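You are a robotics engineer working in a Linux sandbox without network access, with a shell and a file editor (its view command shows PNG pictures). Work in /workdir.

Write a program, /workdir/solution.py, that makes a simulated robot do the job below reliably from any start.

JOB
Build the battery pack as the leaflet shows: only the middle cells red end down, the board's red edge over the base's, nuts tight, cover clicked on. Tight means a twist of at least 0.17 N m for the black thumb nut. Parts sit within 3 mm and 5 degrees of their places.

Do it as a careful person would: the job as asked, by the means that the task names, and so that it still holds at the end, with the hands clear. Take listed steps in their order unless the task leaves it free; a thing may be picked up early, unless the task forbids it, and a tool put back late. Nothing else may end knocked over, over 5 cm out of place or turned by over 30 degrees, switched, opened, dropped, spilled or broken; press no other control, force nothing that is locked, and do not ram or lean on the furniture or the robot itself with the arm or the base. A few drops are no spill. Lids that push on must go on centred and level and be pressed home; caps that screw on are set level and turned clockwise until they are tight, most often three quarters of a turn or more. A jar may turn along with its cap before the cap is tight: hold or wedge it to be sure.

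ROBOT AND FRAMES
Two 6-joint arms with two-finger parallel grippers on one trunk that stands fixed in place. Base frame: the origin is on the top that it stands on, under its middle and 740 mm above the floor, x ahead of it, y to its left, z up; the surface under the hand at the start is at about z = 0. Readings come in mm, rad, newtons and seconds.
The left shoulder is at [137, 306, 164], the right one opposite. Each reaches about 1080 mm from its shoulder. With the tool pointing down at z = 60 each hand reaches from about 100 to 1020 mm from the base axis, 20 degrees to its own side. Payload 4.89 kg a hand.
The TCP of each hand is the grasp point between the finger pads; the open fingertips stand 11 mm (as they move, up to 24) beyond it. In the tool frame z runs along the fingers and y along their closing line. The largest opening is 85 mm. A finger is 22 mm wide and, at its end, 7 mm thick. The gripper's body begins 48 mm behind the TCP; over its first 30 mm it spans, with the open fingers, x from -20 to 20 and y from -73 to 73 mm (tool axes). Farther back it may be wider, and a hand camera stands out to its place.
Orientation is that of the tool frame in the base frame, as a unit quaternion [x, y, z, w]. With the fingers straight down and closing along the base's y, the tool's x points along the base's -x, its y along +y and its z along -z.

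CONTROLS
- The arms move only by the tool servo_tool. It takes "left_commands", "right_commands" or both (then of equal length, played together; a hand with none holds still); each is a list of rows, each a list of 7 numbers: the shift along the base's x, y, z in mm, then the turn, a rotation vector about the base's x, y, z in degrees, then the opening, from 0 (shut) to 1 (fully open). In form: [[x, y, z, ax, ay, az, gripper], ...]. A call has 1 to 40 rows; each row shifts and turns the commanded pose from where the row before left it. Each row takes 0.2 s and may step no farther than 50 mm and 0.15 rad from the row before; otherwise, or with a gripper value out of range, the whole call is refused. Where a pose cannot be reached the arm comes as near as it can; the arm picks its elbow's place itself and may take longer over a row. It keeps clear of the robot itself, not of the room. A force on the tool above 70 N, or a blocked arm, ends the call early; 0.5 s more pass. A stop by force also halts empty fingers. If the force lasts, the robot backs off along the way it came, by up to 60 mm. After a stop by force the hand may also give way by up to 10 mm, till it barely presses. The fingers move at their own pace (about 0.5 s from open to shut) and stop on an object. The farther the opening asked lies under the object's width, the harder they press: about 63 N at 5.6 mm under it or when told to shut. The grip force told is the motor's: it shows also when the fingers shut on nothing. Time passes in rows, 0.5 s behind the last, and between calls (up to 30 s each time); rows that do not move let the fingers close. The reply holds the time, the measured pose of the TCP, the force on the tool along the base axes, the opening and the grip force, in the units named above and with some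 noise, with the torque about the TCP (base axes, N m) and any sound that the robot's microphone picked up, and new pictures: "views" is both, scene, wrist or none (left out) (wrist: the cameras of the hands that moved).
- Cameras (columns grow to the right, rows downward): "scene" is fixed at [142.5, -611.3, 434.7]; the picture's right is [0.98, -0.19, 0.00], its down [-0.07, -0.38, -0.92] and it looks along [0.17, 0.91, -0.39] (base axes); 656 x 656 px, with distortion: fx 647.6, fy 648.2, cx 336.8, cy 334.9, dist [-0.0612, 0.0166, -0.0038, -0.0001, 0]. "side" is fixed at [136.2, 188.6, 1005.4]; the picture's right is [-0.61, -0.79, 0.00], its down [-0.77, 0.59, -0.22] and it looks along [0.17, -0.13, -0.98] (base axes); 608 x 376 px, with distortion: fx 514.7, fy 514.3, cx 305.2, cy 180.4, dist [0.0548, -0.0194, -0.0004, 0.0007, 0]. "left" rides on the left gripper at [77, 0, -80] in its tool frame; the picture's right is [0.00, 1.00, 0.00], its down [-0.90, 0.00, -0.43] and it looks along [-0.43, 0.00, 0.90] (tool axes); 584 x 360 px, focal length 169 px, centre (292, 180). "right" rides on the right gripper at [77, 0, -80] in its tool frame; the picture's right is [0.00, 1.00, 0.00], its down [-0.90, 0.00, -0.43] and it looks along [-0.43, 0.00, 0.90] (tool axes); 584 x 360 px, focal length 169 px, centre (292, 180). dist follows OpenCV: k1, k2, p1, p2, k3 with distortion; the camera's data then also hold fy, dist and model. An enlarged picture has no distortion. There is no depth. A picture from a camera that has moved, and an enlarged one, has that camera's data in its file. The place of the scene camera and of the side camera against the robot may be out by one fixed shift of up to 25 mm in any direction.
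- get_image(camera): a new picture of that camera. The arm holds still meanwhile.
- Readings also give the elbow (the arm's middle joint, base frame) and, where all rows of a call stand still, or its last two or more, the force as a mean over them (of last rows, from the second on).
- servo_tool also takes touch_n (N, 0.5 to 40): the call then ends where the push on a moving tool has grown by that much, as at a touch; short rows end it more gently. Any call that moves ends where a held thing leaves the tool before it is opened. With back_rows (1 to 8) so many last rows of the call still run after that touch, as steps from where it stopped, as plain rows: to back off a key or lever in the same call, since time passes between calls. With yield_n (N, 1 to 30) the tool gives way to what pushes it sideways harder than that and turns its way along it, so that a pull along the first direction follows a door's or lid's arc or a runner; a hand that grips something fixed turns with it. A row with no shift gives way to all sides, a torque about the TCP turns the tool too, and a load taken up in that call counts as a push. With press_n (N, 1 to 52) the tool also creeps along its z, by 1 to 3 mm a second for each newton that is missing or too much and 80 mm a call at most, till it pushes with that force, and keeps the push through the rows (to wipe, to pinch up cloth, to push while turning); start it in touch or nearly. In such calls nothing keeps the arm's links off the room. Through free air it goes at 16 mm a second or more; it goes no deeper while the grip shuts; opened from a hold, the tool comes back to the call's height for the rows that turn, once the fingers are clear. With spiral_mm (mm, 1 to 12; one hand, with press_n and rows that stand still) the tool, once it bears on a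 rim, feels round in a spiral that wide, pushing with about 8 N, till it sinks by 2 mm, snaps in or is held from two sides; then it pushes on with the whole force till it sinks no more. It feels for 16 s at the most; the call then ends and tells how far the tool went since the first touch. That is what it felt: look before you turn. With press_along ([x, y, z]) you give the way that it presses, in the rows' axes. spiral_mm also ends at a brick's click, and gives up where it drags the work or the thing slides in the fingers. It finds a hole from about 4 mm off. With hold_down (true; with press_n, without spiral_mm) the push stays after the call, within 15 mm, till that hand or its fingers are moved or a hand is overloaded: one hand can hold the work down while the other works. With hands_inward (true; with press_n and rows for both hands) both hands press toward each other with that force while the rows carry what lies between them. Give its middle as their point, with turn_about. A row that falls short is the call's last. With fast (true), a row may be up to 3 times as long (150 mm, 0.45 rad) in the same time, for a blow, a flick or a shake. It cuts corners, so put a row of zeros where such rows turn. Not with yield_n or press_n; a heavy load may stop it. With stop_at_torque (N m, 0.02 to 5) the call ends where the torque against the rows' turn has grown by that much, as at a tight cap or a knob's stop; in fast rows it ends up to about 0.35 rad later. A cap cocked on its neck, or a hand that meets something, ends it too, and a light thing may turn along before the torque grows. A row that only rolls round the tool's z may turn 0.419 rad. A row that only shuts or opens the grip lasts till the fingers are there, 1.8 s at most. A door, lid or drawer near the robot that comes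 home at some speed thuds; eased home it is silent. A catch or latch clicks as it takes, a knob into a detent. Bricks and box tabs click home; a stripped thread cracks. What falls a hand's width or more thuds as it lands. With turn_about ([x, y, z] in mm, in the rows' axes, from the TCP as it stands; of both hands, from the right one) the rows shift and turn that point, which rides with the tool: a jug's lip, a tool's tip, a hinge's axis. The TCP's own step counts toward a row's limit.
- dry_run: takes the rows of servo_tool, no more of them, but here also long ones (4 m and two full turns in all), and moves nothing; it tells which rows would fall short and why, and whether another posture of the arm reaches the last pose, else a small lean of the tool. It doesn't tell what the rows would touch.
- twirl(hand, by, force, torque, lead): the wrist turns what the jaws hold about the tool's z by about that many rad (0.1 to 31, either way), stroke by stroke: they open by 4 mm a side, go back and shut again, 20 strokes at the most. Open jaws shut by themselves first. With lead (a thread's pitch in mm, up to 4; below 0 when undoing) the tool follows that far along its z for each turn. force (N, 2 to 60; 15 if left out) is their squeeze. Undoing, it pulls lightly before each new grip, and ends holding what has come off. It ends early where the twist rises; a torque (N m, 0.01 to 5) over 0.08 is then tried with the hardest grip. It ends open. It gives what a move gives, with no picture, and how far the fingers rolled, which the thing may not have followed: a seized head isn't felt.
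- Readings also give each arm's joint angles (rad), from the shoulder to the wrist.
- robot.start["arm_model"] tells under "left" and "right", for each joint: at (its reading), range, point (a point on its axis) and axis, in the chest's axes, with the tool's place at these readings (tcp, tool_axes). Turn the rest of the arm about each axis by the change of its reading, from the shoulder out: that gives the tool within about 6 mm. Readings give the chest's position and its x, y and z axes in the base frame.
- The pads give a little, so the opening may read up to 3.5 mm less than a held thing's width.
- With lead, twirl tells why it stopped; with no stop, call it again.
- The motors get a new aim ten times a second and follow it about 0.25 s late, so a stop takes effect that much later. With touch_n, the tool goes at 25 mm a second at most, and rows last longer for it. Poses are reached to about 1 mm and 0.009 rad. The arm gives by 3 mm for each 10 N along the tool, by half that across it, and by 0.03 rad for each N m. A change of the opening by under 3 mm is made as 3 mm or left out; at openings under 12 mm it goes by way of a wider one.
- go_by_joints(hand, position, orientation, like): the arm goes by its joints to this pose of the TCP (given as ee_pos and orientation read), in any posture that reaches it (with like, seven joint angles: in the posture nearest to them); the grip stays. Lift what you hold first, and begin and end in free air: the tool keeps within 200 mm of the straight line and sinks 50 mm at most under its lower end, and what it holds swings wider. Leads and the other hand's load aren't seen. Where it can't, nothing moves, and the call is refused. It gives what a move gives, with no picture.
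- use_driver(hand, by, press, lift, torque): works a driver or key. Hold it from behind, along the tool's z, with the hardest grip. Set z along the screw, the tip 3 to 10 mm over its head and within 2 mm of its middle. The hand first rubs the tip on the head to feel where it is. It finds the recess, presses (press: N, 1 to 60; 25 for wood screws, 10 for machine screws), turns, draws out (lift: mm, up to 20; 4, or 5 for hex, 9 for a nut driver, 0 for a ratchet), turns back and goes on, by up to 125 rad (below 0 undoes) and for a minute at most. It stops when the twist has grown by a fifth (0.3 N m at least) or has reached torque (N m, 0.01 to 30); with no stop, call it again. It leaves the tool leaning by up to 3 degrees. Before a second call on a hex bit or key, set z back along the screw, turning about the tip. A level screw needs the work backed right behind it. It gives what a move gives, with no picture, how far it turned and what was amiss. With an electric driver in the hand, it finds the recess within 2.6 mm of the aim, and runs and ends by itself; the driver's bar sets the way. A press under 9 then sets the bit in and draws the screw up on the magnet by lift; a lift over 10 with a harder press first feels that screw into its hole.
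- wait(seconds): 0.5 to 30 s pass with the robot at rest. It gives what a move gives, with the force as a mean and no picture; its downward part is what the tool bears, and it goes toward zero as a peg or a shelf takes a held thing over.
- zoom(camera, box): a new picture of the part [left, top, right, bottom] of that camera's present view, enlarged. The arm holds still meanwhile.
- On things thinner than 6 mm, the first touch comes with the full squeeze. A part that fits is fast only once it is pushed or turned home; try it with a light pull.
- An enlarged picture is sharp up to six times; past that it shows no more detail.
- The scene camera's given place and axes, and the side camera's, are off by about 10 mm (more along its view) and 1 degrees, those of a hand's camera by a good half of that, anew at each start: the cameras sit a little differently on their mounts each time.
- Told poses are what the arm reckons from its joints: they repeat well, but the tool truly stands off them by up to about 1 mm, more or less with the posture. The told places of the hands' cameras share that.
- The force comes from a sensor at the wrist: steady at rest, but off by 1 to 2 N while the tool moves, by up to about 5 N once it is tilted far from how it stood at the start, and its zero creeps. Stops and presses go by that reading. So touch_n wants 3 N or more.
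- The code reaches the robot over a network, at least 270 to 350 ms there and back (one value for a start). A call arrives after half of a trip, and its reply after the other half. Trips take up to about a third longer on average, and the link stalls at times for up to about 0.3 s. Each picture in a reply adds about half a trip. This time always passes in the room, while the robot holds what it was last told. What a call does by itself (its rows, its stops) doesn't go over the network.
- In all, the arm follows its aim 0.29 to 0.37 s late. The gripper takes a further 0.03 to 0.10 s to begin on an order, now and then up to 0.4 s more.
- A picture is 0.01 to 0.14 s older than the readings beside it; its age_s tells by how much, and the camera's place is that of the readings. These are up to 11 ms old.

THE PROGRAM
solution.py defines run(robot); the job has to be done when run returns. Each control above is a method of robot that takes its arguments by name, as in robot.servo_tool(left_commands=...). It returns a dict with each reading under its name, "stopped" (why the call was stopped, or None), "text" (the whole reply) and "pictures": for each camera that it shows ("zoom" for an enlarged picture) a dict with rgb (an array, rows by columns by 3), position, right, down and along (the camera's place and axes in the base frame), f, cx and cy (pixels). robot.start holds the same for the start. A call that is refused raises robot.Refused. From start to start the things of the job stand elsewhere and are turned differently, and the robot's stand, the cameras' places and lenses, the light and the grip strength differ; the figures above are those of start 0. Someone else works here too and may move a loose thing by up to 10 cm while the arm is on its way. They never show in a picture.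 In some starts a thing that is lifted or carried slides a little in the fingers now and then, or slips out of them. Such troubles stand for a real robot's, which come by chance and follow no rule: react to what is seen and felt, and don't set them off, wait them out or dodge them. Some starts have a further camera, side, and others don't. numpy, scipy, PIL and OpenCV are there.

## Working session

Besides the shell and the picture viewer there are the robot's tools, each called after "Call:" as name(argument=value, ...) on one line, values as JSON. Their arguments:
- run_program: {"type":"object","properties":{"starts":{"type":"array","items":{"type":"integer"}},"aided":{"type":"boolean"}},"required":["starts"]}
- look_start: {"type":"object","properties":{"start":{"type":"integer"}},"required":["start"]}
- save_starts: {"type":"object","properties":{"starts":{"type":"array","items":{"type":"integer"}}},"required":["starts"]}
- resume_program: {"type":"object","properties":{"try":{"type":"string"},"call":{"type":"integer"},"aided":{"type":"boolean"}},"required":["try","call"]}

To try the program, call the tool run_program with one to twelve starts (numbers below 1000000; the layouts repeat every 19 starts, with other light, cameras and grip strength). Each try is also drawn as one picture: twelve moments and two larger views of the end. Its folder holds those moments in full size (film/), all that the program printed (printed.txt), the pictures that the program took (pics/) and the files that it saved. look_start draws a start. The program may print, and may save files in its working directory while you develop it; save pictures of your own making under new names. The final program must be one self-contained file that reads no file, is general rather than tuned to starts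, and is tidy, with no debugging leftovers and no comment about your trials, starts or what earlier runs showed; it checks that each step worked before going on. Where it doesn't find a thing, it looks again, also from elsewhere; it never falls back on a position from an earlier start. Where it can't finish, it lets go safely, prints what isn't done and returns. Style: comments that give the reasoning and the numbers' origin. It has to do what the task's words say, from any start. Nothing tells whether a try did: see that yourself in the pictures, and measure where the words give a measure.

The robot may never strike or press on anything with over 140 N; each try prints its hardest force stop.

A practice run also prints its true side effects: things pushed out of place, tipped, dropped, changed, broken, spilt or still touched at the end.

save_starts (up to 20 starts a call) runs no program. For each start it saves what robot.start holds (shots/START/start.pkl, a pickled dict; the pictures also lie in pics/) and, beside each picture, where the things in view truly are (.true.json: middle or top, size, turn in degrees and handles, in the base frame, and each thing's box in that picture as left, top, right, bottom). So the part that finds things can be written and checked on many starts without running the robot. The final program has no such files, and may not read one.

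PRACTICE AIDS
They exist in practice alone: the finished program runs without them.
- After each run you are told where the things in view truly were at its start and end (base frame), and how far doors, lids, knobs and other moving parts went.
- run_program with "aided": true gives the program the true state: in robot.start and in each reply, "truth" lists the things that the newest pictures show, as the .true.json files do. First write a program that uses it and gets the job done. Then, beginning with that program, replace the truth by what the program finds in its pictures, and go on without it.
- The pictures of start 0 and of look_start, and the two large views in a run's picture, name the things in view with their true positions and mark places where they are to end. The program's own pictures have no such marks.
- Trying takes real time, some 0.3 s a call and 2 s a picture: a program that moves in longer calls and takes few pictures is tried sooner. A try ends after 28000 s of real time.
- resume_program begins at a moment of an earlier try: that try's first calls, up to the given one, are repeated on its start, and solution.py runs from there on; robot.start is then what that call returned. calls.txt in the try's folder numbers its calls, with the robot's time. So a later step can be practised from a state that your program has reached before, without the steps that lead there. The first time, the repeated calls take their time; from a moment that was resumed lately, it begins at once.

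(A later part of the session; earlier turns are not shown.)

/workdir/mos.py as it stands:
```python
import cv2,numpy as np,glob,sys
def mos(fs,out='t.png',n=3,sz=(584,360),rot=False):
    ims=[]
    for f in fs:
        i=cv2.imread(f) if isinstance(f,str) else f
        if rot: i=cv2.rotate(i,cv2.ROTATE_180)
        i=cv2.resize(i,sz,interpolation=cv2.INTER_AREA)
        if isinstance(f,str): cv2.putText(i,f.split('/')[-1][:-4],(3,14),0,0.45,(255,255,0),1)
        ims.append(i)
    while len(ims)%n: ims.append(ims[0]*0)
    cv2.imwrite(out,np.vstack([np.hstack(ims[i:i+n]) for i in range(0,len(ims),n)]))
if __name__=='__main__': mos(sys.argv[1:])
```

Call:
run_program(starts=[203,204,205,206,207,208,209,210])

```text
start 203: the program ran to its end; ended at 2095 s after 1247 calls; force stops 0; side effects: none; picture: runs/050_start203/film.png
truly, at the start (base frame, mm): battery pack base middle [218.0, 52.0, 44.0], turned -3.0 degrees; cell holder middle [175.0, 196.0, 9.0], turned 112.0 degrees; cell holder middle [315.0, 253.0, 9.0], turned -116.0 degrees; teal cell middle [267.0, -183.0, 38.0], turned 83.0 degrees; teal cell middle [272.0, -141.0, 38.0], turned 153.0 degrees; teal cell middle [125.0, -89.0, 32.0], turned 151.0 degrees; teal cell middle [361.0, -86.0, 32.0], turned -78.0 degrees; teal cell middle [307.0, -230.0, 38.0], turned 3.0 degrees; teal cell middle [313.0, -189.0, 38.0], turned 73.0 degrees; blue spacer middle [251.0, -90.0, 15.0], turned -166.0 degrees; blue spacer middle [288.0, -59.0, 15.0], turned -81.0 degrees; green contact board middle [451.0, -189.0, 17.0], turned -149.0 degrees; black thumb nut middle [444.0, 107.0, 8.0], turned 85.0 degrees; black thumb nut middle [425.0, 16.0, 8.0], turned -158.0 degrees;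 yellow blade fuse middle [414.0, -89.0, 3.0], turned 146.0 degrees; purple balance module middle [314.0, 139.0, 7.0], turned -117.0 degrees
truly, at the end (base frame, mm): battery pack base middle [258.0, 65.0, 44.0], turned -27.0 degrees; cell holder middle [258.0, 65.0, 23.0], turned 153.0 degrees; cell holder middle [258.0, 65.0, 70.0], turned 153.0 degrees; teal cell middle [287.0, 70.0, 46.0], turned 94.0 degrees; teal cell middle [266.0, 81.0, 46.0], turned -173.0 degrees; teal cell middle [244.0, 92.0, 46.0], turned -173.0 degrees; teal cell middle [228.0, 60.0, 46.0], turned -83.0 degrees; teal cell middle [250.0, 50.0, 46.0], turned -60.0 degrees; teal cell middle [272.0, 39.0, 46.0], turned 80.0 degrees; blue spacer middle [300.0, 44.0, 46.0], turned -151.0 degrees; blue spacer middle [216.0, 86.0, 46.0], turned -70.0 degrees; green contact board middle [258.0, 65.0, 86.0], turned -27.0 degrees; black thumb nut middle [300.0, 44.0, 89.0], turned 26.0 degrees; black thumb nut middle [216.0, 86.0, 89.0], turned 173.0 degrees; yellow blade fuse middle [350.0, -84.0, 3.0], turned 146.0 degrees; purple balance module middle [314.0, 139.0, 7.0], turned -117.0 degrees
Trouble: the fuse is not where it was.
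Trouble: the fuse is not where it was.
Trouble: the fuse is not where it was.
Trouble: the fuse is not where it was.
Trouble: the fuse is not where it was.
Trouble: the fuse is not where it was.
Trouble: the fuse is not where it was.
Trouble: the fuse is not where it was.
Trouble: the fuse is not where it was.
Trouble: the fuse is not where it was.
Stopped: too many troubles in a row. Not done: fuse, module, cover.

start 204: the program ran to its end; ended at 1796 s after 977 calls; force stops 0; side effects: none; picture: runs/050_start204/film.png
truly, at the start (base frame, mm): battery pack base middle [246.0, -31.0, 44.0], turned -178.0 degrees; cell holder middle [143.0, 89.0, 9.0], turned -53.0 degrees; cell holder middle [290.0, 121.0, 9.0], turned -138.0 degrees; teal cell middle [266.0, -209.0, 38.0], turned 102.0 degrees; teal cell middle [258.0, -168.0, 38.0], turned 172.0 degrees; teal cell middle [133.0, -185.0, 32.0], turned 91.0 degrees; teal cell middle [303.0, -158.0, 38.0], turned -48.0 degrees; teal cell middle [320.0, -240.0, 38.0], turned 22.0 degrees; teal cell middle [312.0, -199.0, 38.0], turned 92.0 degrees; blue spacer middle [178.0, -190.0, 15.0], turned 104.0 degrees; blue spacer middle [348.0, -10.0, 15.0], turned 38.0 degrees; green contact board middle [405.0, -231.0, 21.0], turned -80.0 degrees; black thumb nut middle [404.0, 292.0, 8.0], turned -169.0 degrees; black thumb nut middle [390.0, 137.0, 8.0], turned -119.0 degrees; yellow blade fuse middle [484.0, -170.0, 3.0], turned -73.0 degrees; purple balance module middle [151.0, -311.0, 7.0], turned -163.0 degrees
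truly, at the end (base frame, mm): battery pack base middle [244.0, -30.0, 44.0], turned -178.0 degrees; cell holder middle [244.0, -30.0, 23.0], turned 2.0 degrees; cell holder middle [245.0, -30.0, 70.0], turned -178.0 degrees; teal cell middle [221.0, -49.0, 46.0], turned 120.0 degrees; teal cell middle [244.0, -13.0, 46.0], turned 128.0 degrees; teal cell middle [268.0, -12.0, 46.0], turned 104.0 degrees; teal cell middle [269.0, -47.0, 46.0], turned -31.0 degrees; teal cell middle [245.0, -48.0, 46.0], turned 46.0 degrees; teal cell middle [220.0, -14.0, 46.0], turned 99.0 degrees; blue spacer middle [292.0, -28.0, 46.0], turned 109.0 degrees; blue spacer middle [198.0, -31.0, 46.0], turned 51.0 degrees; green contact board middle [245.0, -30.0, 86.0], turned -178.0 degrees; black thumb nut middle [291.0, -29.0, 89.0], turned 134.0 degrees; black thumb nut middle [197.0, -32.0, 89.0], turned -162.0 degrees; yellow blade fuse middle [229.0, -30.0, 95.0], turned 2.0 degrees; orange pack cover middle [244.0, -30.0, 73.0], turned -178.0 degrees
The pack is built.

start 205: the program ran to its end; ended at 1956 s after 1117 calls; force stops 0; side effects: none; picture: runs/050_start205/film.png
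truly, at the start (base frame, mm): battery pack base middle [182.0, 118.0, 44.0], turned -145.0 degrees; cell holder middle [177.0, 284.0, 9.0], turned -29.0 degrees; cell holder middle [328.0, 166.0, 9.0], turned -113.0 degrees; teal cell middle [280.0, -97.0, 38.0], turned 102.0 degrees; teal cell middle [272.0, -55.0, 38.0], turned 172.0 degrees; teal cell middle [111.0, -61.0, 32.0], turned -149.0 degrees; teal cell middle [317.0, -46.0, 38.0], turned -48.0 degrees; teal cell middle [334.0, -128.0, 38.0], turned 22.0 degrees; teal cell middle [325.0, -87.0, 38.0], turned 92.0 degrees; blue spacer middle [406.0, 132.0, 15.0], turned 113.0 degrees; blue spacer middle [215.0, -182.0, 15.0], turned -100.0 degrees; green contact board middle [431.0, -153.0, 20.0], turned 75.0 degrees; black thumb nut middle [450.0, 153.0, 8.0], turned -126.0 degrees; black thumb nut middle [426.0, 69.0, 8.0], turned 71.0 degrees; yellow blade fuse middle [162.0, -28.0, 3.0], turned -19.0 degrees; purple balance module middle [327.0, -199.0, 7.0], turned 101.0 degrees
truly, at the end (base frame, mm): battery pack base middle [181.0, 118.0, 44.0], turned -146.0 degrees; cell holder middle [181.0, 118.0, 23.0], turned 34.0 degrees; cell holder middle [180.0, 118.0, 70.0], turned -146.0 degrees; teal cell middle [151.0, 119.0, 46.0], turned 130.0 degrees; teal cell middle [190.0, 103.0, 46.0], turned 124.0 degrees; teal cell middle [210.0, 117.0, 46.0], turned -39.0 degrees; teal cell middle [171.0, 132.0, 46.0], turned 0.0 degrees; teal cell middle [191.0, 145.0, 46.0], turned 75.0 degrees; blue spacer middle [220.0, 144.0, 46.0], turned 117.0 degrees; blue spacer middle [142.0, 92.0, 46.0], turned -125.0 degrees; green contact board middle [180.0, 118.0, 86.0], turned -146.0 degrees;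 black thumb nut middle [142.0, 91.0, 89.0], turned 171.0 degrees; black thumb nut middle [220.0, 144.0, 89.0], turned 39.0 degrees; yellow blade fuse middle [167.0, 109.0, 95.0], turned 34.0 degrees; purple balance module middle [194.0, 127.0, 96.0], turned 34.0 degrees; orange pack cover middle [181.0, 118.0, 73.0], turned -146.0 degrees
Trouble: the holder is not where it was.
The pack is built.

start 206: the program ran to its end; ended at 1855 s after 1065 calls; force stops 0; side effects: none; picture: runs/050_start206/film.png
truly, at the start (base frame, mm): battery pack base middle [267.0, 67.0, 44.0], turned -92.0 degrees; cell holder middle [257.0, 257.0, 9.0], turned 126.0 degrees; cell holder middle [363.0, 245.0, 9.0], turned -90.0 degrees; teal cell middle [294.0, -112.0, 38.0], turned 73.0 degrees; teal cell middle [306.0, -72.0, 38.0], turned 143.0 degrees; teal cell middle [192.0, -102.0, 32.0], turned -65.0 degrees; teal cell middle [350.0, -86.0, 38.0], turned -77.0 degrees; teal cell middle [326.0, -166.0, 38.0], turned -7.0 degrees; teal cell middle [338.0, -126.0, 38.0], turned 63.0 degrees; blue spacer middle [161.0, 22.0, 15.0], turned 108.0 degrees; blue spacer middle [382.0, 62.0, 15.0], turned 17.0 degrees; green contact board middle [479.0, -140.0, 7.0], turned 78.0 degrees; black thumb nut middle [422.0, 128.0, 8.0], turned 41.0 degrees; black thumb nut middle [490.0, 128.0, 8.0], turned -46.0 degrees; yellow blade fuse middle [470.0, 68.0, 3.0], turned 124.0 degrees; purple balance module middle [160.0, 102.0, 7.0], turned 101.0 degrees
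truly, at the end (base frame, mm): battery pack base middle [261.0, 61.0, 44.0], turned -98.0 degrees; cell holder middle [261.0, 62.0, 23.0], turned 82.0 degrees; cell holder middle [261.0, 62.0, 70.0], turned -98.0 degrees; teal cell middle [240.0, 41.0, 46.0], turned 56.0 degrees; teal cell middle [278.0, 60.0, 46.0], turned 147.0 degrees; teal cell middle [281.0, 83.0, 46.0], turned -53.0 degrees; teal cell middle [243.0, 64.0, 46.0], turned -38.0 degrees; teal cell middle [275.0, 36.0, 46.0], turned 45.0 degrees; blue spacer middle [254.0, 15.0, 46.0], turned 10.0 degrees; green contact board middle [260.0, 62.0, 86.0], turned -98.0 degrees; black thumb nut middle [267.0, 108.0, 89.0], turned -43.0 degrees; black thumb nut middle [254.0, 15.0, 89.0], turned -91.0 degrees; yellow blade fuse middle [258.0, 46.0, 95.0], turned 82.0 degrees; orange pack cover middle [261.0, 61.0, 73.0], turned -98.0 degrees; fuse block middle [398.0, 13.0, 7.0], turned -90.0 degrees; cell block middle [316.0, -119.0, 12.0], turned -107.0 degrees
Trouble: the board has slipped out.
Trouble: the right arm did not get through: stopped in row 9 (right hand): the held thing left the tool; the commanded pose is now the measured one.
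The pack is built.

start 207: the program ran to its end; ended at 1960 s after 1085 calls; force stops 0; side effects: none; picture: runs/050_start207/film.png
truly, at the start (base frame, mm): battery pack base middle [232.0, 46.0, 44.0], turned 33.0 degrees; cell holder middle [186.0, 283.0, 9.0], turned 99.0 degrees; cell holder middle [345.0, 257.0, 9.0], turned -84.0 degrees; teal cell middle [299.0, -139.0, 38.0], turned 97.0 degrees; teal cell middle [294.0, -98.0, 38.0], turned 167.0 degrees; teal cell middle [78.0, -87.0, 32.0], turned 39.0 degrees; teal cell middle [339.0, -92.0, 38.0], turned -53.0 degrees; teal cell middle [350.0, -175.0, 38.0], turned 17.0 degrees; teal cell middle [345.0, -133.0, 38.0], turned 87.0 degrees; blue spacer middle [241.0, -97.0, 15.0], turned -175.0 degrees; blue spacer middle [477.0, 65.0, 15.0], turned -26.0 degrees; green contact board middle [466.0, -130.0, 14.0], turned 73.0 degrees; black thumb nut middle [367.0, 76.0, 8.0], turned 102.0 degrees; black thumb nut middle [434.0, 87.0, 8.0], turned 72.0 degrees; yellow blade fuse middle [255.0, 183.0, 3.0], turned 106.0 degrees; purple balance module middle [185.0, -174.0, 7.0], turned 89.0 degrees
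truly, at the end (base frame, mm): battery pack base middle [267.0, 54.0, 44.0], turned 32.0 degrees; cell holder middle [267.0, 54.0, 70.0], turned 32.0 degrees; cell holder middle [267.0, 54.0, 23.0], turned -148.0 degrees; teal cell middle [237.0, 56.0, 46.0], turned 130.0 degrees; teal cell middle [276.0, 40.0, 46.0], turned 154.0 degrees; teal cell middle [278.0, 82.0, 46.0], turned 21.0 degrees; teal cell middle [297.0, 52.0, 46.0], turned -55.0 degrees; teal cell middle [258.0, 69.0, 46.0], turned 15.0 degrees; teal cell middle [256.0, 27.0, 46.0], turned 65.0 degrees; blue spacer middle [307.0, 79.0, 46.0], turned -2.0 degrees; green contact board middle [267.0, 54.0, 86.0], turned 32.0 degrees; black thumb nut middle [307.0, 79.0, 89.0], turned 31.0 degrees; black thumb nut middle [227.0, 29.0, 89.0], turned 41.0 degrees; yellow blade fuse middle [280.0, 63.0, 95.0], turned -148.0 degrees; orange pack cover middle [267.0, 54.0, 73.0], turned -148.0 degrees; fuse block middle [398.0, 13.0, 7.0], turned -90.0 degrees
Trouble: the holder is not where it was.
The pack is built.

start 208: the program ran to its end; ended at 1690 s after 994 calls; force stops 0; side effects: none; picture: runs/050_start208/film.png
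truly, at the start (base frame, mm): battery pack base middle [285.0, 58.0, 44.0], turned -80.0 degrees; cell holder middle [338.0, 217.0, 9.0], turned -33.0 degrees; cell holder middle [151.0, 56.0, 9.0], turned -56.0 degrees; teal cell middle [275.0, -122.0, 38.0], turned 99.0 degrees; teal cell middle [269.0, -81.0, 38.0], turned 169.0 degrees; teal cell middle [134.0, -78.0, 32.0], turned 64.0 degrees; teal cell middle [314.0, -73.0, 38.0], turned -51.0 degrees; teal cell middle [328.0, -156.0, 38.0], turned 19.0 degrees; teal cell middle [321.0, -115.0, 38.0], turned 89.0 degrees; blue spacer middle [182.0, 170.0, 15.0], turned -18.0 degrees; blue spacer middle [443.0, -220.0, 15.0], turned 170.0 degrees; green contact board middle [439.0, -69.0, 19.0], turned -20.0 degrees; black thumb nut middle [456.0, 127.0, 8.0], turned 77.0 degrees; black thumb nut middle [497.0, 42.0, 8.0], turned -49.0 degrees; yellow blade fuse middle [56.0, -99.0, 3.0], turned -15.0 degrees; purple balance module middle [400.0, -183.0, 7.0], turned -148.0 degrees
truly, at the end (base frame, mm): battery pack base middle [285.0, 57.0, 44.0], turned -81.0 degrees; cell holder middle [285.0, 56.0, 23.0], turned -81.0 degrees; cell holder middle [285.0, 56.0, 70.0], turned -81.0 degrees; teal cell middle [264.0, 77.0, 46.0], turned 98.0 degrees; teal cell middle [302.0, 59.0, 46.0], turned 178.0 degrees; teal cell middle [298.0, 83.0, 46.0], turned 88.0 degrees; teal cell middle [306.0, 35.0, 46.0], turned -70.0 degrees; teal cell middle [268.0, 54.0, 46.0], turned -7.0 degrees; teal cell middle [271.0, 30.0, 46.0], turned 86.0 degrees; blue spacer middle [277.0, 103.0, 46.0], turned -25.0 degrees; blue spacer middle [291.0, 10.0, 46.0], turned -175.0 degrees; green contact board middle [285.0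, 57.0, 86.0], turned -81.0 degrees; black thumb nut middle [292.0, 10.0, 89.0], turned 37.0 degrees; black thumb nut middle [277.0, 103.0, 89.0], turned -116.0 degrees; yellow blade fuse middle [287.0, 41.0, 95.0], turned -81.0 degrees; purple balance module middle [282.0, 72.0, 96.0], turned 99.0 degrees
The pack is built.

start 209: the program ran to its end; ended at 1740 s after 1000 calls; force stops 0; side effects: none; picture: runs/050_start209/film.png
truly, at the start (base frame, mm): battery pack base middle [252.0, 118.0, 44.0], turned -84.0 degrees; cell holder middle [342.0, 246.0, 9.0], turned -176.0 degrees; cell holder middle [341.0, 380.0, 9.0], turned 83.0 degrees; teal cell middle [178.0, -38.0, 38.0], turned 82.0 degrees; teal cell middle [184.0, 3.0, 38.0], turned 152.0 degrees; teal cell middle [177.0, -157.0, 32.0], turned -12.0 degrees; teal cell middle [266.0, 12.0, 32.0], turned -156.0 degrees; teal cell middle [217.0, -86.0, 38.0], turned 2.0 degrees; teal cell middle [223.0, -45.0, 38.0], turned 72.0 degrees; blue spacer middle [238.0, 287.0, 15.0], turned 85.0 degrees; blue spacer middle [306.0, -117.0, 15.0], turned 15.0 degrees; green contact board middle [452.0, -39.0, 16.0], turned 176.0 degrees; black thumb nut middle [418.0, 160.0, 8.0], turned 79.0 degrees; black thumb nut middle [478.0, 221.0, 8.0], turned -55.0 degrees; yellow blade fuse middle [346.0, -25.0, 3.0], turned -99.0 degrees; purple balance module middle [145.0, 109.0, 7.0], turned 10.0 degrees
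truly, at the end (base frame, mm): battery pack base middle [252.0, 117.0, 44.0], turned -85.0 degrees; cell holder middle [251.0, 117.0, 70.0], turned 95.0 degrees; cell holder middle [252.0, 118.0, 23.0], turned 94.0 degrees; teal cell middle [232.0, 140.0, 46.0], turned 81.0 degrees; teal cell middle [269.0, 119.0, 46.0], turned 142.0 degrees; teal cell middle [267.0, 143.0, 46.0], turned 42.0 degrees; teal cell middle [271.0, 95.0, 46.0], turned -156.0 degrees; teal cell middle [234.0, 116.0, 46.0], turned -25.0 degrees; teal cell middle [236.0, 92.0, 46.0], turned 72.0 degrees; blue spacer middle [248.0, 164.0, 46.0], turned 86.0 degrees; blue spacer middle [255.0, 70.0, 46.0], turned 27.0 degrees; green contact board middle [252.0, 118.0, 86.0], turned -86.0 degrees; black thumb nut middle [248.0, 164.0, 89.0], turned 2.0 degrees; black thumb nut middle [256.0, 70.0, 89.0], turned -127.0 degrees; yellow blade fuse middle [253.0, 102.0, 95.0], turned -86.0 degrees; purple balance module middle [250.0, 134.0, 96.0], turned 94.0 degrees
The pack is built.

start 210: the program ran to its end; ended at 1932 s after 1076 calls; force stops 0; side effects: none; picture: runs/050_start210/film.png
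truly, at the start (base frame, mm): battery pack base middle [219.0, 76.0, 44.0], turned 6.0 degrees; cell holder middle [170.0, 257.0, 9.0], turned -45.0 degrees; cell holder middle [318.0, 299.0, 9.0], turned 110.0 degrees; teal cell middle [277.0, -103.0, 38.0], turned 95.0 degrees; teal cell middle [274.0, -61.0, 38.0], turned 165.0 degrees; teal cell middle [197.0, -175.0, 32.0], turned -78.0 degrees; teal cell middle [319.0, -57.0, 38.0], turned -55.0 degrees; teal cell middle [326.0, -141.0, 38.0], turned 15.0 degrees; teal cell middle [323.0, -99.0, 38.0], turned 85.0 degrees; blue spacer middle [325.0, 103.0, 15.0], turned 171.0 degrees; blue spacer middle [183.0, -129.0, 15.0], turned -26.0 degrees; green contact board middle [430.0, -98.0, 16.0], turned 147.0 degrees; black thumb nut middle [347.0, 161.0, 8.0], turned 119.0 degrees; black thumb nut middle [406.0, 97.0, 8.0], turned 79.0 degrees; yellow blade fuse middle [478.0, 69.0, 3.0], turned -32.0 degrees; purple balance module middle [457.0, 132.0, 7.0], turned -67.0 degrees
truly, at the end (base frame, mm): battery pack base middle [239.0, 113.0, 44.0], turned 5.0 degrees; cell holder middle [239.0, 113.0, 70.0], turned 5.0 degrees; cell holder middle [240.0, 113.0, 23.0], turned -175.0 degrees; teal cell middle [265.0, 98.0, 46.0], turned 85.0 degrees; teal cell middle [238.0, 131.0, 46.0], turned -157.0 degrees; teal cell middle [217.0, 94.0, 46.0], turned -87.0 degrees; teal cell middle [214.0, 128.0, 46.0], turned -51.0 degrees; teal cell middle [241.0, 96.0, 46.0], turned -19.0 degrees; teal cell middle [262.0, 133.0, 46.0], turned 69.0 degrees; blue spacer middle [287.0, 117.0, 46.0], turned 156.0 degrees; blue spacer middle [192.0, 109.0, 46.0], turned -39.0 degrees; green contact board middle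 [240.0, 113.0, 86.0], turned 4.0 degrees; black thumb nut middle [286.0, 117.0, 89.0], turned 53.0 degrees; black thumb nut middle [192.0, 109.0, 89.0], turned 13.0 degrees; yellow blade fuse middle [256.0, 114.0, 95.0], turned 4.0 degrees; purple balance module middle [224.0, 111.0, 96.0], turned -176.0 degrees
Trouble: the right arm did not get through: stopped in row 6 (right hand): the held thing left the tool; the commanded pose is now the measured one.
Trouble: the holder has slipped out.
The pack is built.
```

```bash
cd /workdir && ls runs/050_start203 runs/050_start203/pics | tail -70 | grep -v json | tr '\n' ' '; sed -n 60,330p src/i_work.py
```

```text
625_zoom.png 630_zoom.png 638_zoom.png 641_zoom.png 642_zoom.png 763_zoom.png 772_zoom.png 775_zoom.png 783_zoom.png 790_zoom.png 798_zoom.png 801_zoom.png 809_zoom.png 812_zoom.png 813_zoom.png 920_zoom.png 927_zoom.png 930_zoom.png 935_zoom.png 938_zoom.png 941_zoom.png 945_zoom.png 948_zoom.png 956_zoom.png 959_zoom.png 964_zoom.png 967_zoom.png 970_zoom.png 973_zoom.png 976_zoom.png 979_zoom.png 982_zoom.png 985_zoom.png 988_zoom.png 991_zoom.png             hub = self.hub(arm, yaw)
            rest = arm.forward(np.r_[np.radians([inward, 0, 25, 25, 90]), np.clip(arm.q[5], -2.5, 2.5)])[0]
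            if self.glide(arm, hub, rest):
                self.parked.append(arm)
                return
        raise Trouble(f"the {arm.side} arm can't make way")

    def use(self, arm):
        for other in self.arms:
            if other is not arm and other not in self.parked:
                self.park(other)
        if arm in self.parked:
            if not self.glide(arm, self.hub(arm)):
                raise Trouble(f"the {arm.side} arm can't get to work")
            self.parked.remove(arm)
        self.arm = arm

    def by_readiness(self):
        return sorted(self.arms, key=lambda arm: arm is not self.arm)

    def load(self):
        return None if self.held is None else apply(self.in_hand, self.held.kind.skin[::3])

    def travel(self, goal):
        """Takes the hand to a pose by a free way; tells whether there was one."""
        arm = self.arm
        way = self.bench.route(arm, arm.pose, arm.q, goal, self.load(), [self.held], self.held and arm.width)
        if way is None or not arm.clear_of_robot([T for T, _ in way]):
            return False
        arm.follow([T for T, _ in way])
        self.check_hold()
        return True

    # -- Looking

    def survey(self, aside=(0, 0), spin=0):
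        """Pictures of the whole bench, from two sides."""
        pictures = []
        for arm in self.arms[::-1]:
            self.use(arm)
            self.rise(arm, CLEAR_HEIGHT)      # it may start from behind a leaflet
            self.glide(arm, placed(arm.pose, HUB * [1, arm.sign, 1] + CLEAR_HEIGHT * Z))
            arm.grip(FULL_OPENING)
            stops = np.array(SURVEY[arm.side]) + aside
            for yaw, some in ((spin, stops), (spin - 150 * arm.sign, stops[::-1])):
                for x, y in some:
                    if self.glide(arm, pointing_down([x, y, SURVEY_HEIGHT], radians(yaw))):
                        pictures.append(zoom(arm, SURVEY_BOX))
            own = [picture for picture in pictures if picture.arm is arm]
            arm.cast = colour_cast(own) if len(own) > 4 else arm.cast
        return pictures

    def look_round(self, point, radius=None):
        """Pictures from five places: of the bench round a point, or close ones of a ball there."""
        pictures = []
        if point[1] * self.arm.sign < -250:
            self.use(self.by_readiness()[1])
        self.arm.opening = FULL_OPENING
        for offset in CLOSE_ROUND if radius else WIDE_ROUND:
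            x, y = point[:2] + offset
            for yaw in (0, pi / 2, -pi / 2):
                if self.travel(pointing_down([np.clip(x, 170, 470), y, SEARCH_HEIGHT], yaw)):
                    pictures.append(zoom_on(self.arm, point + radius * np.r_[np.eye(3), -np.eye(3)]) if radius
                                    else zoom(self.arm, SURVEY_BOX))
                    break
        return pictures

    def lose(self, part, why, fallen=False):
        """Notes that a part has to be searched for, and gives the trouble to raise. It is
        still given room where it was, as it may merely have been hard to see."""
        self.lost.append(part)
        part.doubted |= fallen
        return Trouble(f"the {part.kind.name} {why}")

    def accounted_for(self):
        return [part for part in self.bench.parts if part not in self.lost]

    def identify(self, part, pictures, caution):
        """The pose of a lost part, going by some wide pictures, or None.

        A part that someone has moved lies as usual. One that may lie anyhow is easily mistaken,
        so whatever resembles it gets a close look, and counts less where something stood before."""
        kind, known = part.kind, self.accounted_for()
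        plain = find(pictures, kind, 1, known, caution)
        if kind not in HOLDS or plain and not part.doubted:
            return plain[0].pose if plain else None

        def candidates():
            yield from plain
            yield from sorted(suspects(pictures, kind, known + plain), key=self.bench.was_taken)[:4]
        least = min(1.75, least_merit(kind))      # from close by, little else resembles a nut
        best, pose = least + caution, None
        for candidate in candidates():
            blot = apply(candidate.pose, kind.blot)
            merit, T = locate(self.look_round(blot, kind.radius + 10), kind, blot, known, True)
            note("suspect", kind.name, merit, T is not None and float(self.bench.was_taken(Part(kind, T))), candidate.pose, candidate.pose if T is None else T)
            merit -= 0.3 * (merit > best and self.bench.was_taken(Part(kind, T)))
            if merit > best and not any(other.kind is kind and other.overlaps(Part(kind, T)) for other in known):
                best, pose = merit, kind.settled(T)
            if best > least + 0.3:
                break
        return pose

    def search(self):
        """Finds the lost parts again: round their last places, else on the whole bench."""
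        while self.lost:
            part = self.lost[-1]
            # With only a part of the bench in view, a poor match may be some other thing.
            pose = self.identify(part, self.look_round(part.middle), 0.1 * (part.kind in NEEDED))
            for survey, caution in (((), 0), (ELSEWHERE, -0.2)):
                pose = self.identify(part, self.survey(*survey), caution) if pose is None else pose
            if pose is None:
                raise GiveUp(f"the {part.kind.name} is nowhere to be seen")
            note("found", part.kind.name, part.kind.tilt(pose), float(part.kind.askew(pose)), part.pose, pose)
            self.lost.pop()
            part.pose, part.doubted = pose, True      # if it is lost again, this was a mistake
            self.bench.clear_relief(part)

    def around(self, part):
        """The solids that may hide some of a part."""
        near = [other for other in self.bench.parts if other is not part and norm(other.middle - part.middle) < 200]
        return [solid for other in near for solid in other.solids] + hiding(part.kind, part.pose) + ROBOT_BODY

    def sight(self, part):
        """Takes a close look at a part that lies on the bench, and corrects its pose.
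        Tells whether it is still about where it was."""
        kind, others = part.kind, self.around(part)
        picture = self.picture = zoom_on(self.arm, part.skin, 12)
        picture.fingers += self.held.solids if self.held else []
        share, paint, T = recognise(picture, kind, part.pose, others)
        note("sight", kind.name, share, paint, part.pose, T, picture, kind)
        if share < (0.5 if kind in NEEDED else 0.42) or paint < 0.15:      # the pack's parts have play
            return False
        part.pose = kind.spun_like(T, part.pose)
        return True

    def sight_in_hand(self):
        """Finds how the held part sits between the pads, which let it slide only in their plane."""
        part, tool = self.held, self.arm.pose
        part.pose = tool @ self.in_hand
        picture, others = zoom_on(self.arm, part.skin, 20), self.around(part)
        T, share = close_fit(picture, part.kind, part.pose, [0.8, 0.4, 0.8], [0.3, 1.5, 0.3], 2, others, tool)
        first = share
        # It may have slid down, or turned between the pads. A plug's ends hardly show against them.
        if share < (0.55 if part.kind in PLUGS else 0.85):
            pads, paint = tool @ shift(z=fingertip(self.arm.width) - 6), paint_seen(picture, part.kind.shape, T, others)
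            for drop, twist in itertools.product((0, 3, 6, 10), (0, -6, 6)):
                guess = raised(pads @ turn(Y * radians(twist)) @ inv(pads) @ part.pose, -drop)
                slid, slid_share = close_fit(picture, part.kind, guess, [2, 0.4, 2], [0.3, 4, 0.3], 2.5, others, tool)
                if (slid_share > max(share, first + 0.1)
                        and paint_seen(picture, part.kind.shape, slid, others) > paint - 0.05):
                    T, share = slid, slid_share
        note("in hand", part.kind.name + f"{first:.2f}", share, paint_seen(picture, part.kind.shape, T), part.pose, T, picture, part.kind, tool)
        if share > 0.5:
            self.in_hand, part.pose = inv(tool) @ T, T

    def check_hold(self):
        part = self.held
        if part is not None:
            part.pose = self.arm.pose @ self.in_hand
            if self.arm.width < self.held_width - 4:
                self.held = None
                part.pose = part.kind.rested(raised(part.pose, -part.skin[:, 2].min()))
                raise self.lose(part, "has slipped out", True)

    # -- Picking up

    def approach(self, arm, stance):
        """An arm's poses and joint angles on its way down to a stance, or None. The way
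        starts where the arm is if it is at work, else over the middle of the bench."""
        hub = self.hub(arm)
        way = [(arm.pose, arm.q) if arm is self.arm else (hub, arm.inverse(hub, arm.q_model))]
        corners = [raised(way[0][0], max(0, 200 - way[0][0][2, 3])), stance.above(HOVER + 60), stance.tool]
        for by_hub in ([], [placed(stance.tool, hub[:3, 3])]):
            way = way[:1]
            for corner in corners[:1] + by_hub + corners[1:]:
                line = arm.line(*way[-1], corner)
                if line is None:
                    break
                way += line
            else:
                return way[1:]
        return None

    def pick_up(self, part, stance):
        """Takes a part that the hand hovers over, and lifts it. Tells whether it did: a close
        look may show that the part lies otherwise than thought, which calls for a new plan."""
        arm, width = self.arm, stance.grasp.width
        height = part.skin[:, 2].max() + 4 - apply(stance.tool, hand_skin(stance.opening, 7))[:, 2].min()
        moves = [-height * way_up(stance.tool)]
        if stance.aside.any():
            height, moves = 10, [-10 * Z, -stance.aside * [1, 1, 0], -stance.aside[2] * Z]
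        # One look from where it hovers, and one just before the fingers go round the part.
        part.pose = stance.pose
        hidden = self.bench.hidden(part, stance) > 0.6
        for look in range(1 if hidden else 2):
            if not self.sight(part):
                arm.refused += [stance.tool] if hidden else []
                raise self.lose(part, "is not where it was")
            distance, angle = apart(stance.pose, part.pose)
            if angle > 0.2 or distance > max(3, stance.play):
                return False
            stance.pose = part.pose
            if look == 0 or apart(arm.pose, stance.above(height))[0] > 1.5:
                arm.settle(stance.above(height), 0.6)
        if not all(arm.feel(move, 6, 3) for move in moves):
            arm.refused.append(stance.tool)
            raise self.lose(part, "is not free to be taken")
        arm.grip(width - 9)
        arm.send(arm.still(2))
        if not width - 4.5 < arm.width < width + 2:
            arm.grip(stance.opening)
            raise self.lose(part, "is not between the fingers")
        # The pads centre and square the part; the rest is as it was seen.
        planned, seen = inv(stance.grasp.T), inv(arm.pose) @ part.pose
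        self.in_hand = shift(*apply(seen, stance.grasp.T[:3, 3]) * [1, 0, 1]) @ planned
        self.held, self.grasp, self.held_width = part, stance.grasp, arm.width
        note("gripped", part.kind.name, arm.width, 0, planned, seen)
        arm.follow([shift(*stance.aside + 4 * way_up(arm.pose)) @ arm.pose], 4)
        arm.follow([stance.above(HOVER)], 15)
        self.check_hold()
        return True

    def rake(self, part, start, end):
        """Draws a part along under the shut fingertips, which grip better than the bench does."""
        self.arm.settle(start.above(8), 0.8)
        self.arm.feel(-20 * Z, 3, 0.8)
        self.arm.feel(end.tool[:3, 3] - start.tool[:3, 3] - 0.5 * Z, 8, 2)
        raise self.lose(part, "had to be drawn out of a corner", True)

    def set_down(self, put):
        """Carries the held part to a place on the bench and lowers it by feel."""
        arm, part = self.arm, self.held
        if not self.travel(put.above(HOVER)):
            raise Trouble("no way to a free spot")
        self.sight_in_hand()
        home = put.pose @ inv(self.in_hand)
        arm.settle(raised(home, HOVER - 15), 0.8)
        if arm.feel((6 + home[2, 3] - arm.pose[2, 3]) * Z, 5, 3):
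            arm.feel(-12 * Z, 3, 0.7)
        self.check_hold()
        early, before = arm.pose[2, 3] > home[2, 3] + 5, self.landed_early
        self.landed_early = early and not before
        if self.landed_early:      # if that happens twice, the part is held otherwise than thought
            self.bench.blocked.append(part.middle)
            raise Trouble(f"something is in the way under the {part.kind.name}")
        self.let_go(put.opening)
        part.stopovers = [*part.stopovers[-2:], part.middle]
        if early or part.kind.askew(put.pose) or not self.sight(part):
            raise self.lose(part, "may not have stayed as it was put", True)

    def let_go(self, opening):
        """Opens the fingers and draws them up."""
        arm = self.arm
        self.held.pose, self.held = arm.pose @ self.in_hand, None
        arm.grip(opening)
        arm.follow([shift(*HOVER * way_up(arm.pose)) @ arm.pose], 10)

    def back_off(self):
        """After a trouble: draws the hand up, from under the trunk's plate first back."""
        arm = self.arm
        for move in (0 * Z, *(45 * sign * unit(arm.pose[:3, 2] * [1, 1, 0]) for sign in (-1, 1))):
            points = apply(shift(*move) @ arm.pose, hand_skin(round(arm.width), 7))
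            if min(solid.distance(points + rise * Z).min() for solid in ROBOT_BODY for rise in (20, 60)) > 2:
                arm.feel(move + 3 * Z, 15)
                arm.feel(max(0, min(70, 200 - arm.pose[2, 3])) * Z, 15, 5)
                break
        try:
            self.check_hold()
        except Trouble as trouble:
            print(f"Trouble: {trouble}.")
```

View /workdir/runs/050_start203/film.png

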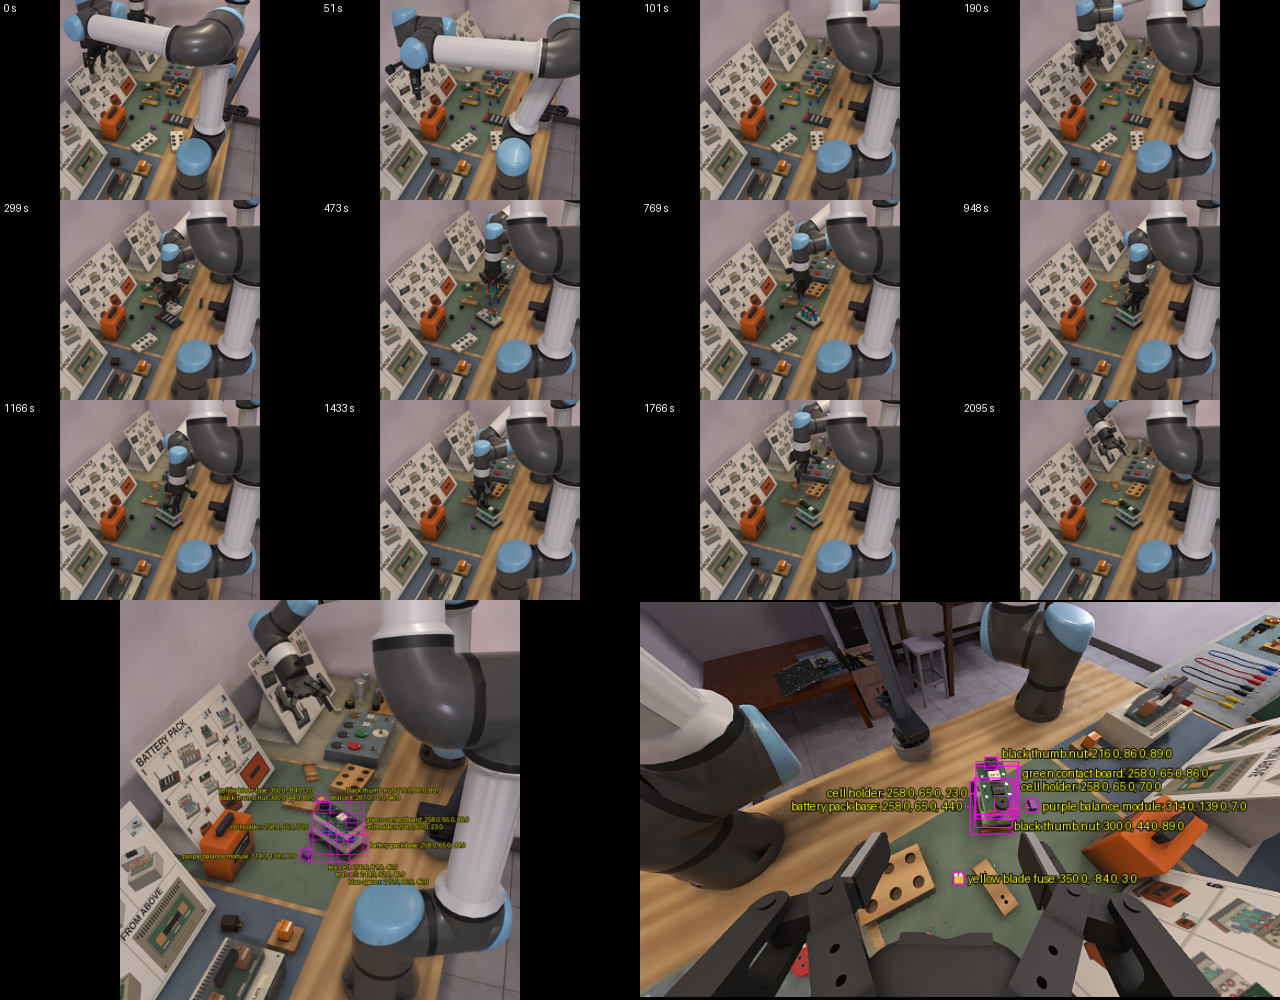

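```bash
cd /workdir && cat dev.py | sed -n 1,200p | grep -n "^def \|^class " ; sed -n '/^def run_pics/,/^def replay/p;/^def replay/,$p' dev.py; ls runs/050_start203/pics | grep png | sed 's/_zoom.png//' | sort -n | tail -90 | tr '\n' ' '; sed -n 915,975p runs/050_start203/calls.txt | cut -c1-150
```

```text
4:class FakeRobot:
6:def load(run):
15:def draw(p,items,k=1,others=()):
22:def ortho(p,T,xs,ys,s):
25:def dims(P,build,par,prior,rounds=4,reach=(2,1.2,.8,.5),fixed=(),each=False):
44:def defaults(f): return {k:v.default for k,v in inspect.signature(f).parameters.items()}
46:def survey_of(n):
55:def file_pic(path):
59:def crops(pics,kind,T,n=4,size=220,k=3):
67:def cloud_image(cl,known):
74:def stored(n):
77:class KeptArm: pass
78:def kept(path):
82:def crop(p,point,r,items=(),size=500):
91:def ckpt(path):
97:def bench_image(b,extra=()):
103:def unpack(d):
106:class Drop:
110:def drops(kinds=None,run='046'):
115:def run_pics(run):
118:def replay(run):
def run_pics(run):
    fs=sorted(glob.glob(f'/workdir/runs/{run}/pics/*zoom.json'),key=lambda f:int(f.split('/')[-1].split('_')[0]))
    return [f[:-5] for f in fs]
def replay(run):
def replay(run):
    """arms (calibrated), and the surveys' pictures, from a run's pics folder"""
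    import os
    if not os.path.exists('/tmp/start19.pkl'): pickle.dump(pickle.load(open(glob.glob('/workdir/runs/01[12]_start19/data.pkl')[0],'rb'))['start'],open('/tmp/start19.pkl','wb'))
    start=pickle.load(open('/tmp/start19.pkl','rb'));fs=run_pics(run);r=FakeRobot(start);r.zoom=lambda **k:dict(pictures=dict(zoom=file_pic(fs.pop(0))))
    arms=[Arm(r,'right'),Arm(r,'left')]
    for a in arms: a.pose=told_pose(file_pic(fs[0]))@inv(a.told_mount);calibrate(a)
    pics=[];f0=None
    for f in fs:
        d=file_pic(f);T=told_pose(d)@inv(arms[0].told_mount)
        if abs(T[2,3]-270)>4: break
        f0=f0 or d['f'];left=any(norm(T[:2,3]-np.array(p)-o)<8 for p in SURVEY['left'] for o in ((0,0),ELSEWHERE[0])) 
        pics.append(Picture(arms[int(left)],d));pics[-1].second=not any(norm(T[:2,3]-np.array(p))<8 for s in SURVEY.values() for p in s)
    for a in arms: a.cast=colour_cast([p for p in pics if p.arm is a])
    return arms,pics
982 985 988 991 1000 1003 1008 1011 1014 1017 1020 1023 1026 1029 1032 1035 1043 1046 1052 1055 1058 1061 1064 1067 1070 1073 1076 1079 1087 1090 1095 1098 1101 1104 1108 1111 1114 1117 1120 1123 1131 1135 1140 1143 1146 1149 1152 1155 1158 1161 1164 1167 1176 1179 1184 1187 1190 1193 1196 1199 1202 1205 1208 1211 1219 1222 1227 1230 1234 1237 1240 1243 1246 1249 1252 1255 1263 1266 1271 1274 1277 1280 1283 1286 1289 1292 1295 1298 1307 1310 915 1557.8 s dry_run
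916 1559.8 s servo_tool
917 1560.1 s zoom
918 1560.8 s dry_run
919 1563.8 s servo_tool
920 1564.1 s zoom
921 1564.7 s dry_run
922 1567.4 s servo_tool
923 1567.7 s zoom
924 1568.2 s dry_run
925 1570.8 s servo_tool
926 1571.1 s zoom
927 1571.8 s dry_run
928 1574.8 s servo_tool
929 1575.2 s zoom
930 1586.3 s servo_tool
931 1587.5 s dry_run
932 1587.9 s dry_run
933 1589.3 s servo_tool
934 1589.6 s dry_run
935 1590.0 s dry_run
936 1594.8 s servo_tool
937 1595.1 s zoom
938 1598.0 s servo_tool
939 1599.6 s servo_tool
940 1600.0 s zoom
941 1602.2 s servo_tool
942 1606.3 s servo_tool
943 1606.8 s dry_run
944 1611.6 s servo_tool
945 1612.0 s zoom
946 1612.5 s dry_run
947 1615.1 s servo_tool
948 1615.4 s zoom
949 1616.1 s dry_run
950 1618.8 s servo_tool
951 1619.2 s zoom
952 1619.7 s dry_run
953 1622.6 s servo_tool
954 1622.9 s zoom
955 1623.5 s dry_run
956 1626.1 s servo_tool
957 1626.6 s zoom
958 1628.0 s dry_run
959 1630.1 s servo_tool
960 1630.4 s zoom
961 1631.0 s dry_run
962 1634.0 s servo_tool
963 1634.4 s zoom
964 1635.0 s dry_run
965 1637.6 s servo_tool
966 1637.9 s zoom
967 1638.5 s dry_run
968 1641.1 s servo_tool
969 1641.5 s zoom
970 1642.0 s dry_run
971 1645.0 s servo_tool
972 1645.3 s zoom
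973 1657.0 s servo_tool
974 1658.2 s dry_run
975 1658.5 s dry_run
```

```bash
cd /workdir && cat > /tmp/a.py <<'E'
import cv2,numpy as np
ids=[920,927,930,935,938,941,945,948,956,959,964,979,982,985,988,991,1000,1003,1043,1046]
ims=[]
for i in ids:
    im=cv2.imread(f'runs/050_start203/pics/{i}_zoom.png'); h,w=im.shape[:2]; s=300/max(h,w); im=cv2.resize(im,None,fx=s,fy=s,interpolation=cv2.INTER_AREA)
    o=np.zeros((300,300,3),np.uint8); o[:im.shape[0],:im.shape[1]]=im[:300,:300]; cv2.putText(o,str(i),(3,15),0,.5,(0,255,255),1); ims.append(o)
cv2.imwrite('/tmp/m.png',np.vstack([np.hstack(ims[i:i+5]) for i in range(0,20,5)]))
E
python - < /tmp/a.py; sed -n '/^def recognise/,/^def [a-z_]*(/p' src/*.py; sed -n '/^def fuse_shape/,/^def /p' src/f_parts.py
```

```text
def recognise(picture, kind, pose, others):
    """Finds a part near its supposed pose in one close picture. Gives the shares of its
    edges and of its paint that are seen, and its pose."""
    def judged(guess, favour, reach):
        T, share = close_fit(picture, kind, guess, [15, 15, 0.7], [0.3, 0.3, 15], reach, others)
        paint = paint_seen(picture, kind.shape, T, others)
        key = 0.6 * key_evidence(picture, T, others) if kind is MODULE else 0
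        return share + paint + key + favour, share, paint, T
    guesses, results = [pose, *kind.lookalikes(pose)], []
    if kind in PLUGS and kind.tilt(pose) < 0.2 and not kind.askew(pose):      # from afar their pins hardly show
        guesses += guesses_by_paint([picture], kind, apply(pose, kind.blot))
    for number, guess in enumerate(map(kind.settled, guesses)):
        favour = 0.04 * (number == 0)
        results.append(judged(guess, favour, np.clip(kind.radius / 15, 1.5, 3)))
        if number < 2 and max(result[0] for result in results) < 1.95 and results[-1][1] < 0.9:
            results.append(judged(scanned(picture, kind, guess, others), favour, 0.2 + kind.radius / 50))
    return max(results, key=lambda result: result[0])[1:]


# ---------------------------------------------------------------------------------------
# Everything else on the bench, as a cloud of points
# ---------------------------------------------------------------------------------------

def edge_heights(pictures, heights, step):
def fuse_shape():
    shape = Shape(1).box((-2.75, 2.75), (-9.5, 9.5), (0, 13), "yellow", 0.6)
    for y in FUSE_BLADES:
        shape.box((-0.4, 0.4), (y - 2.6, y + 2.6), (-PIN_LENGTH, 0), None)
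    return shape


def cover_shape():
```

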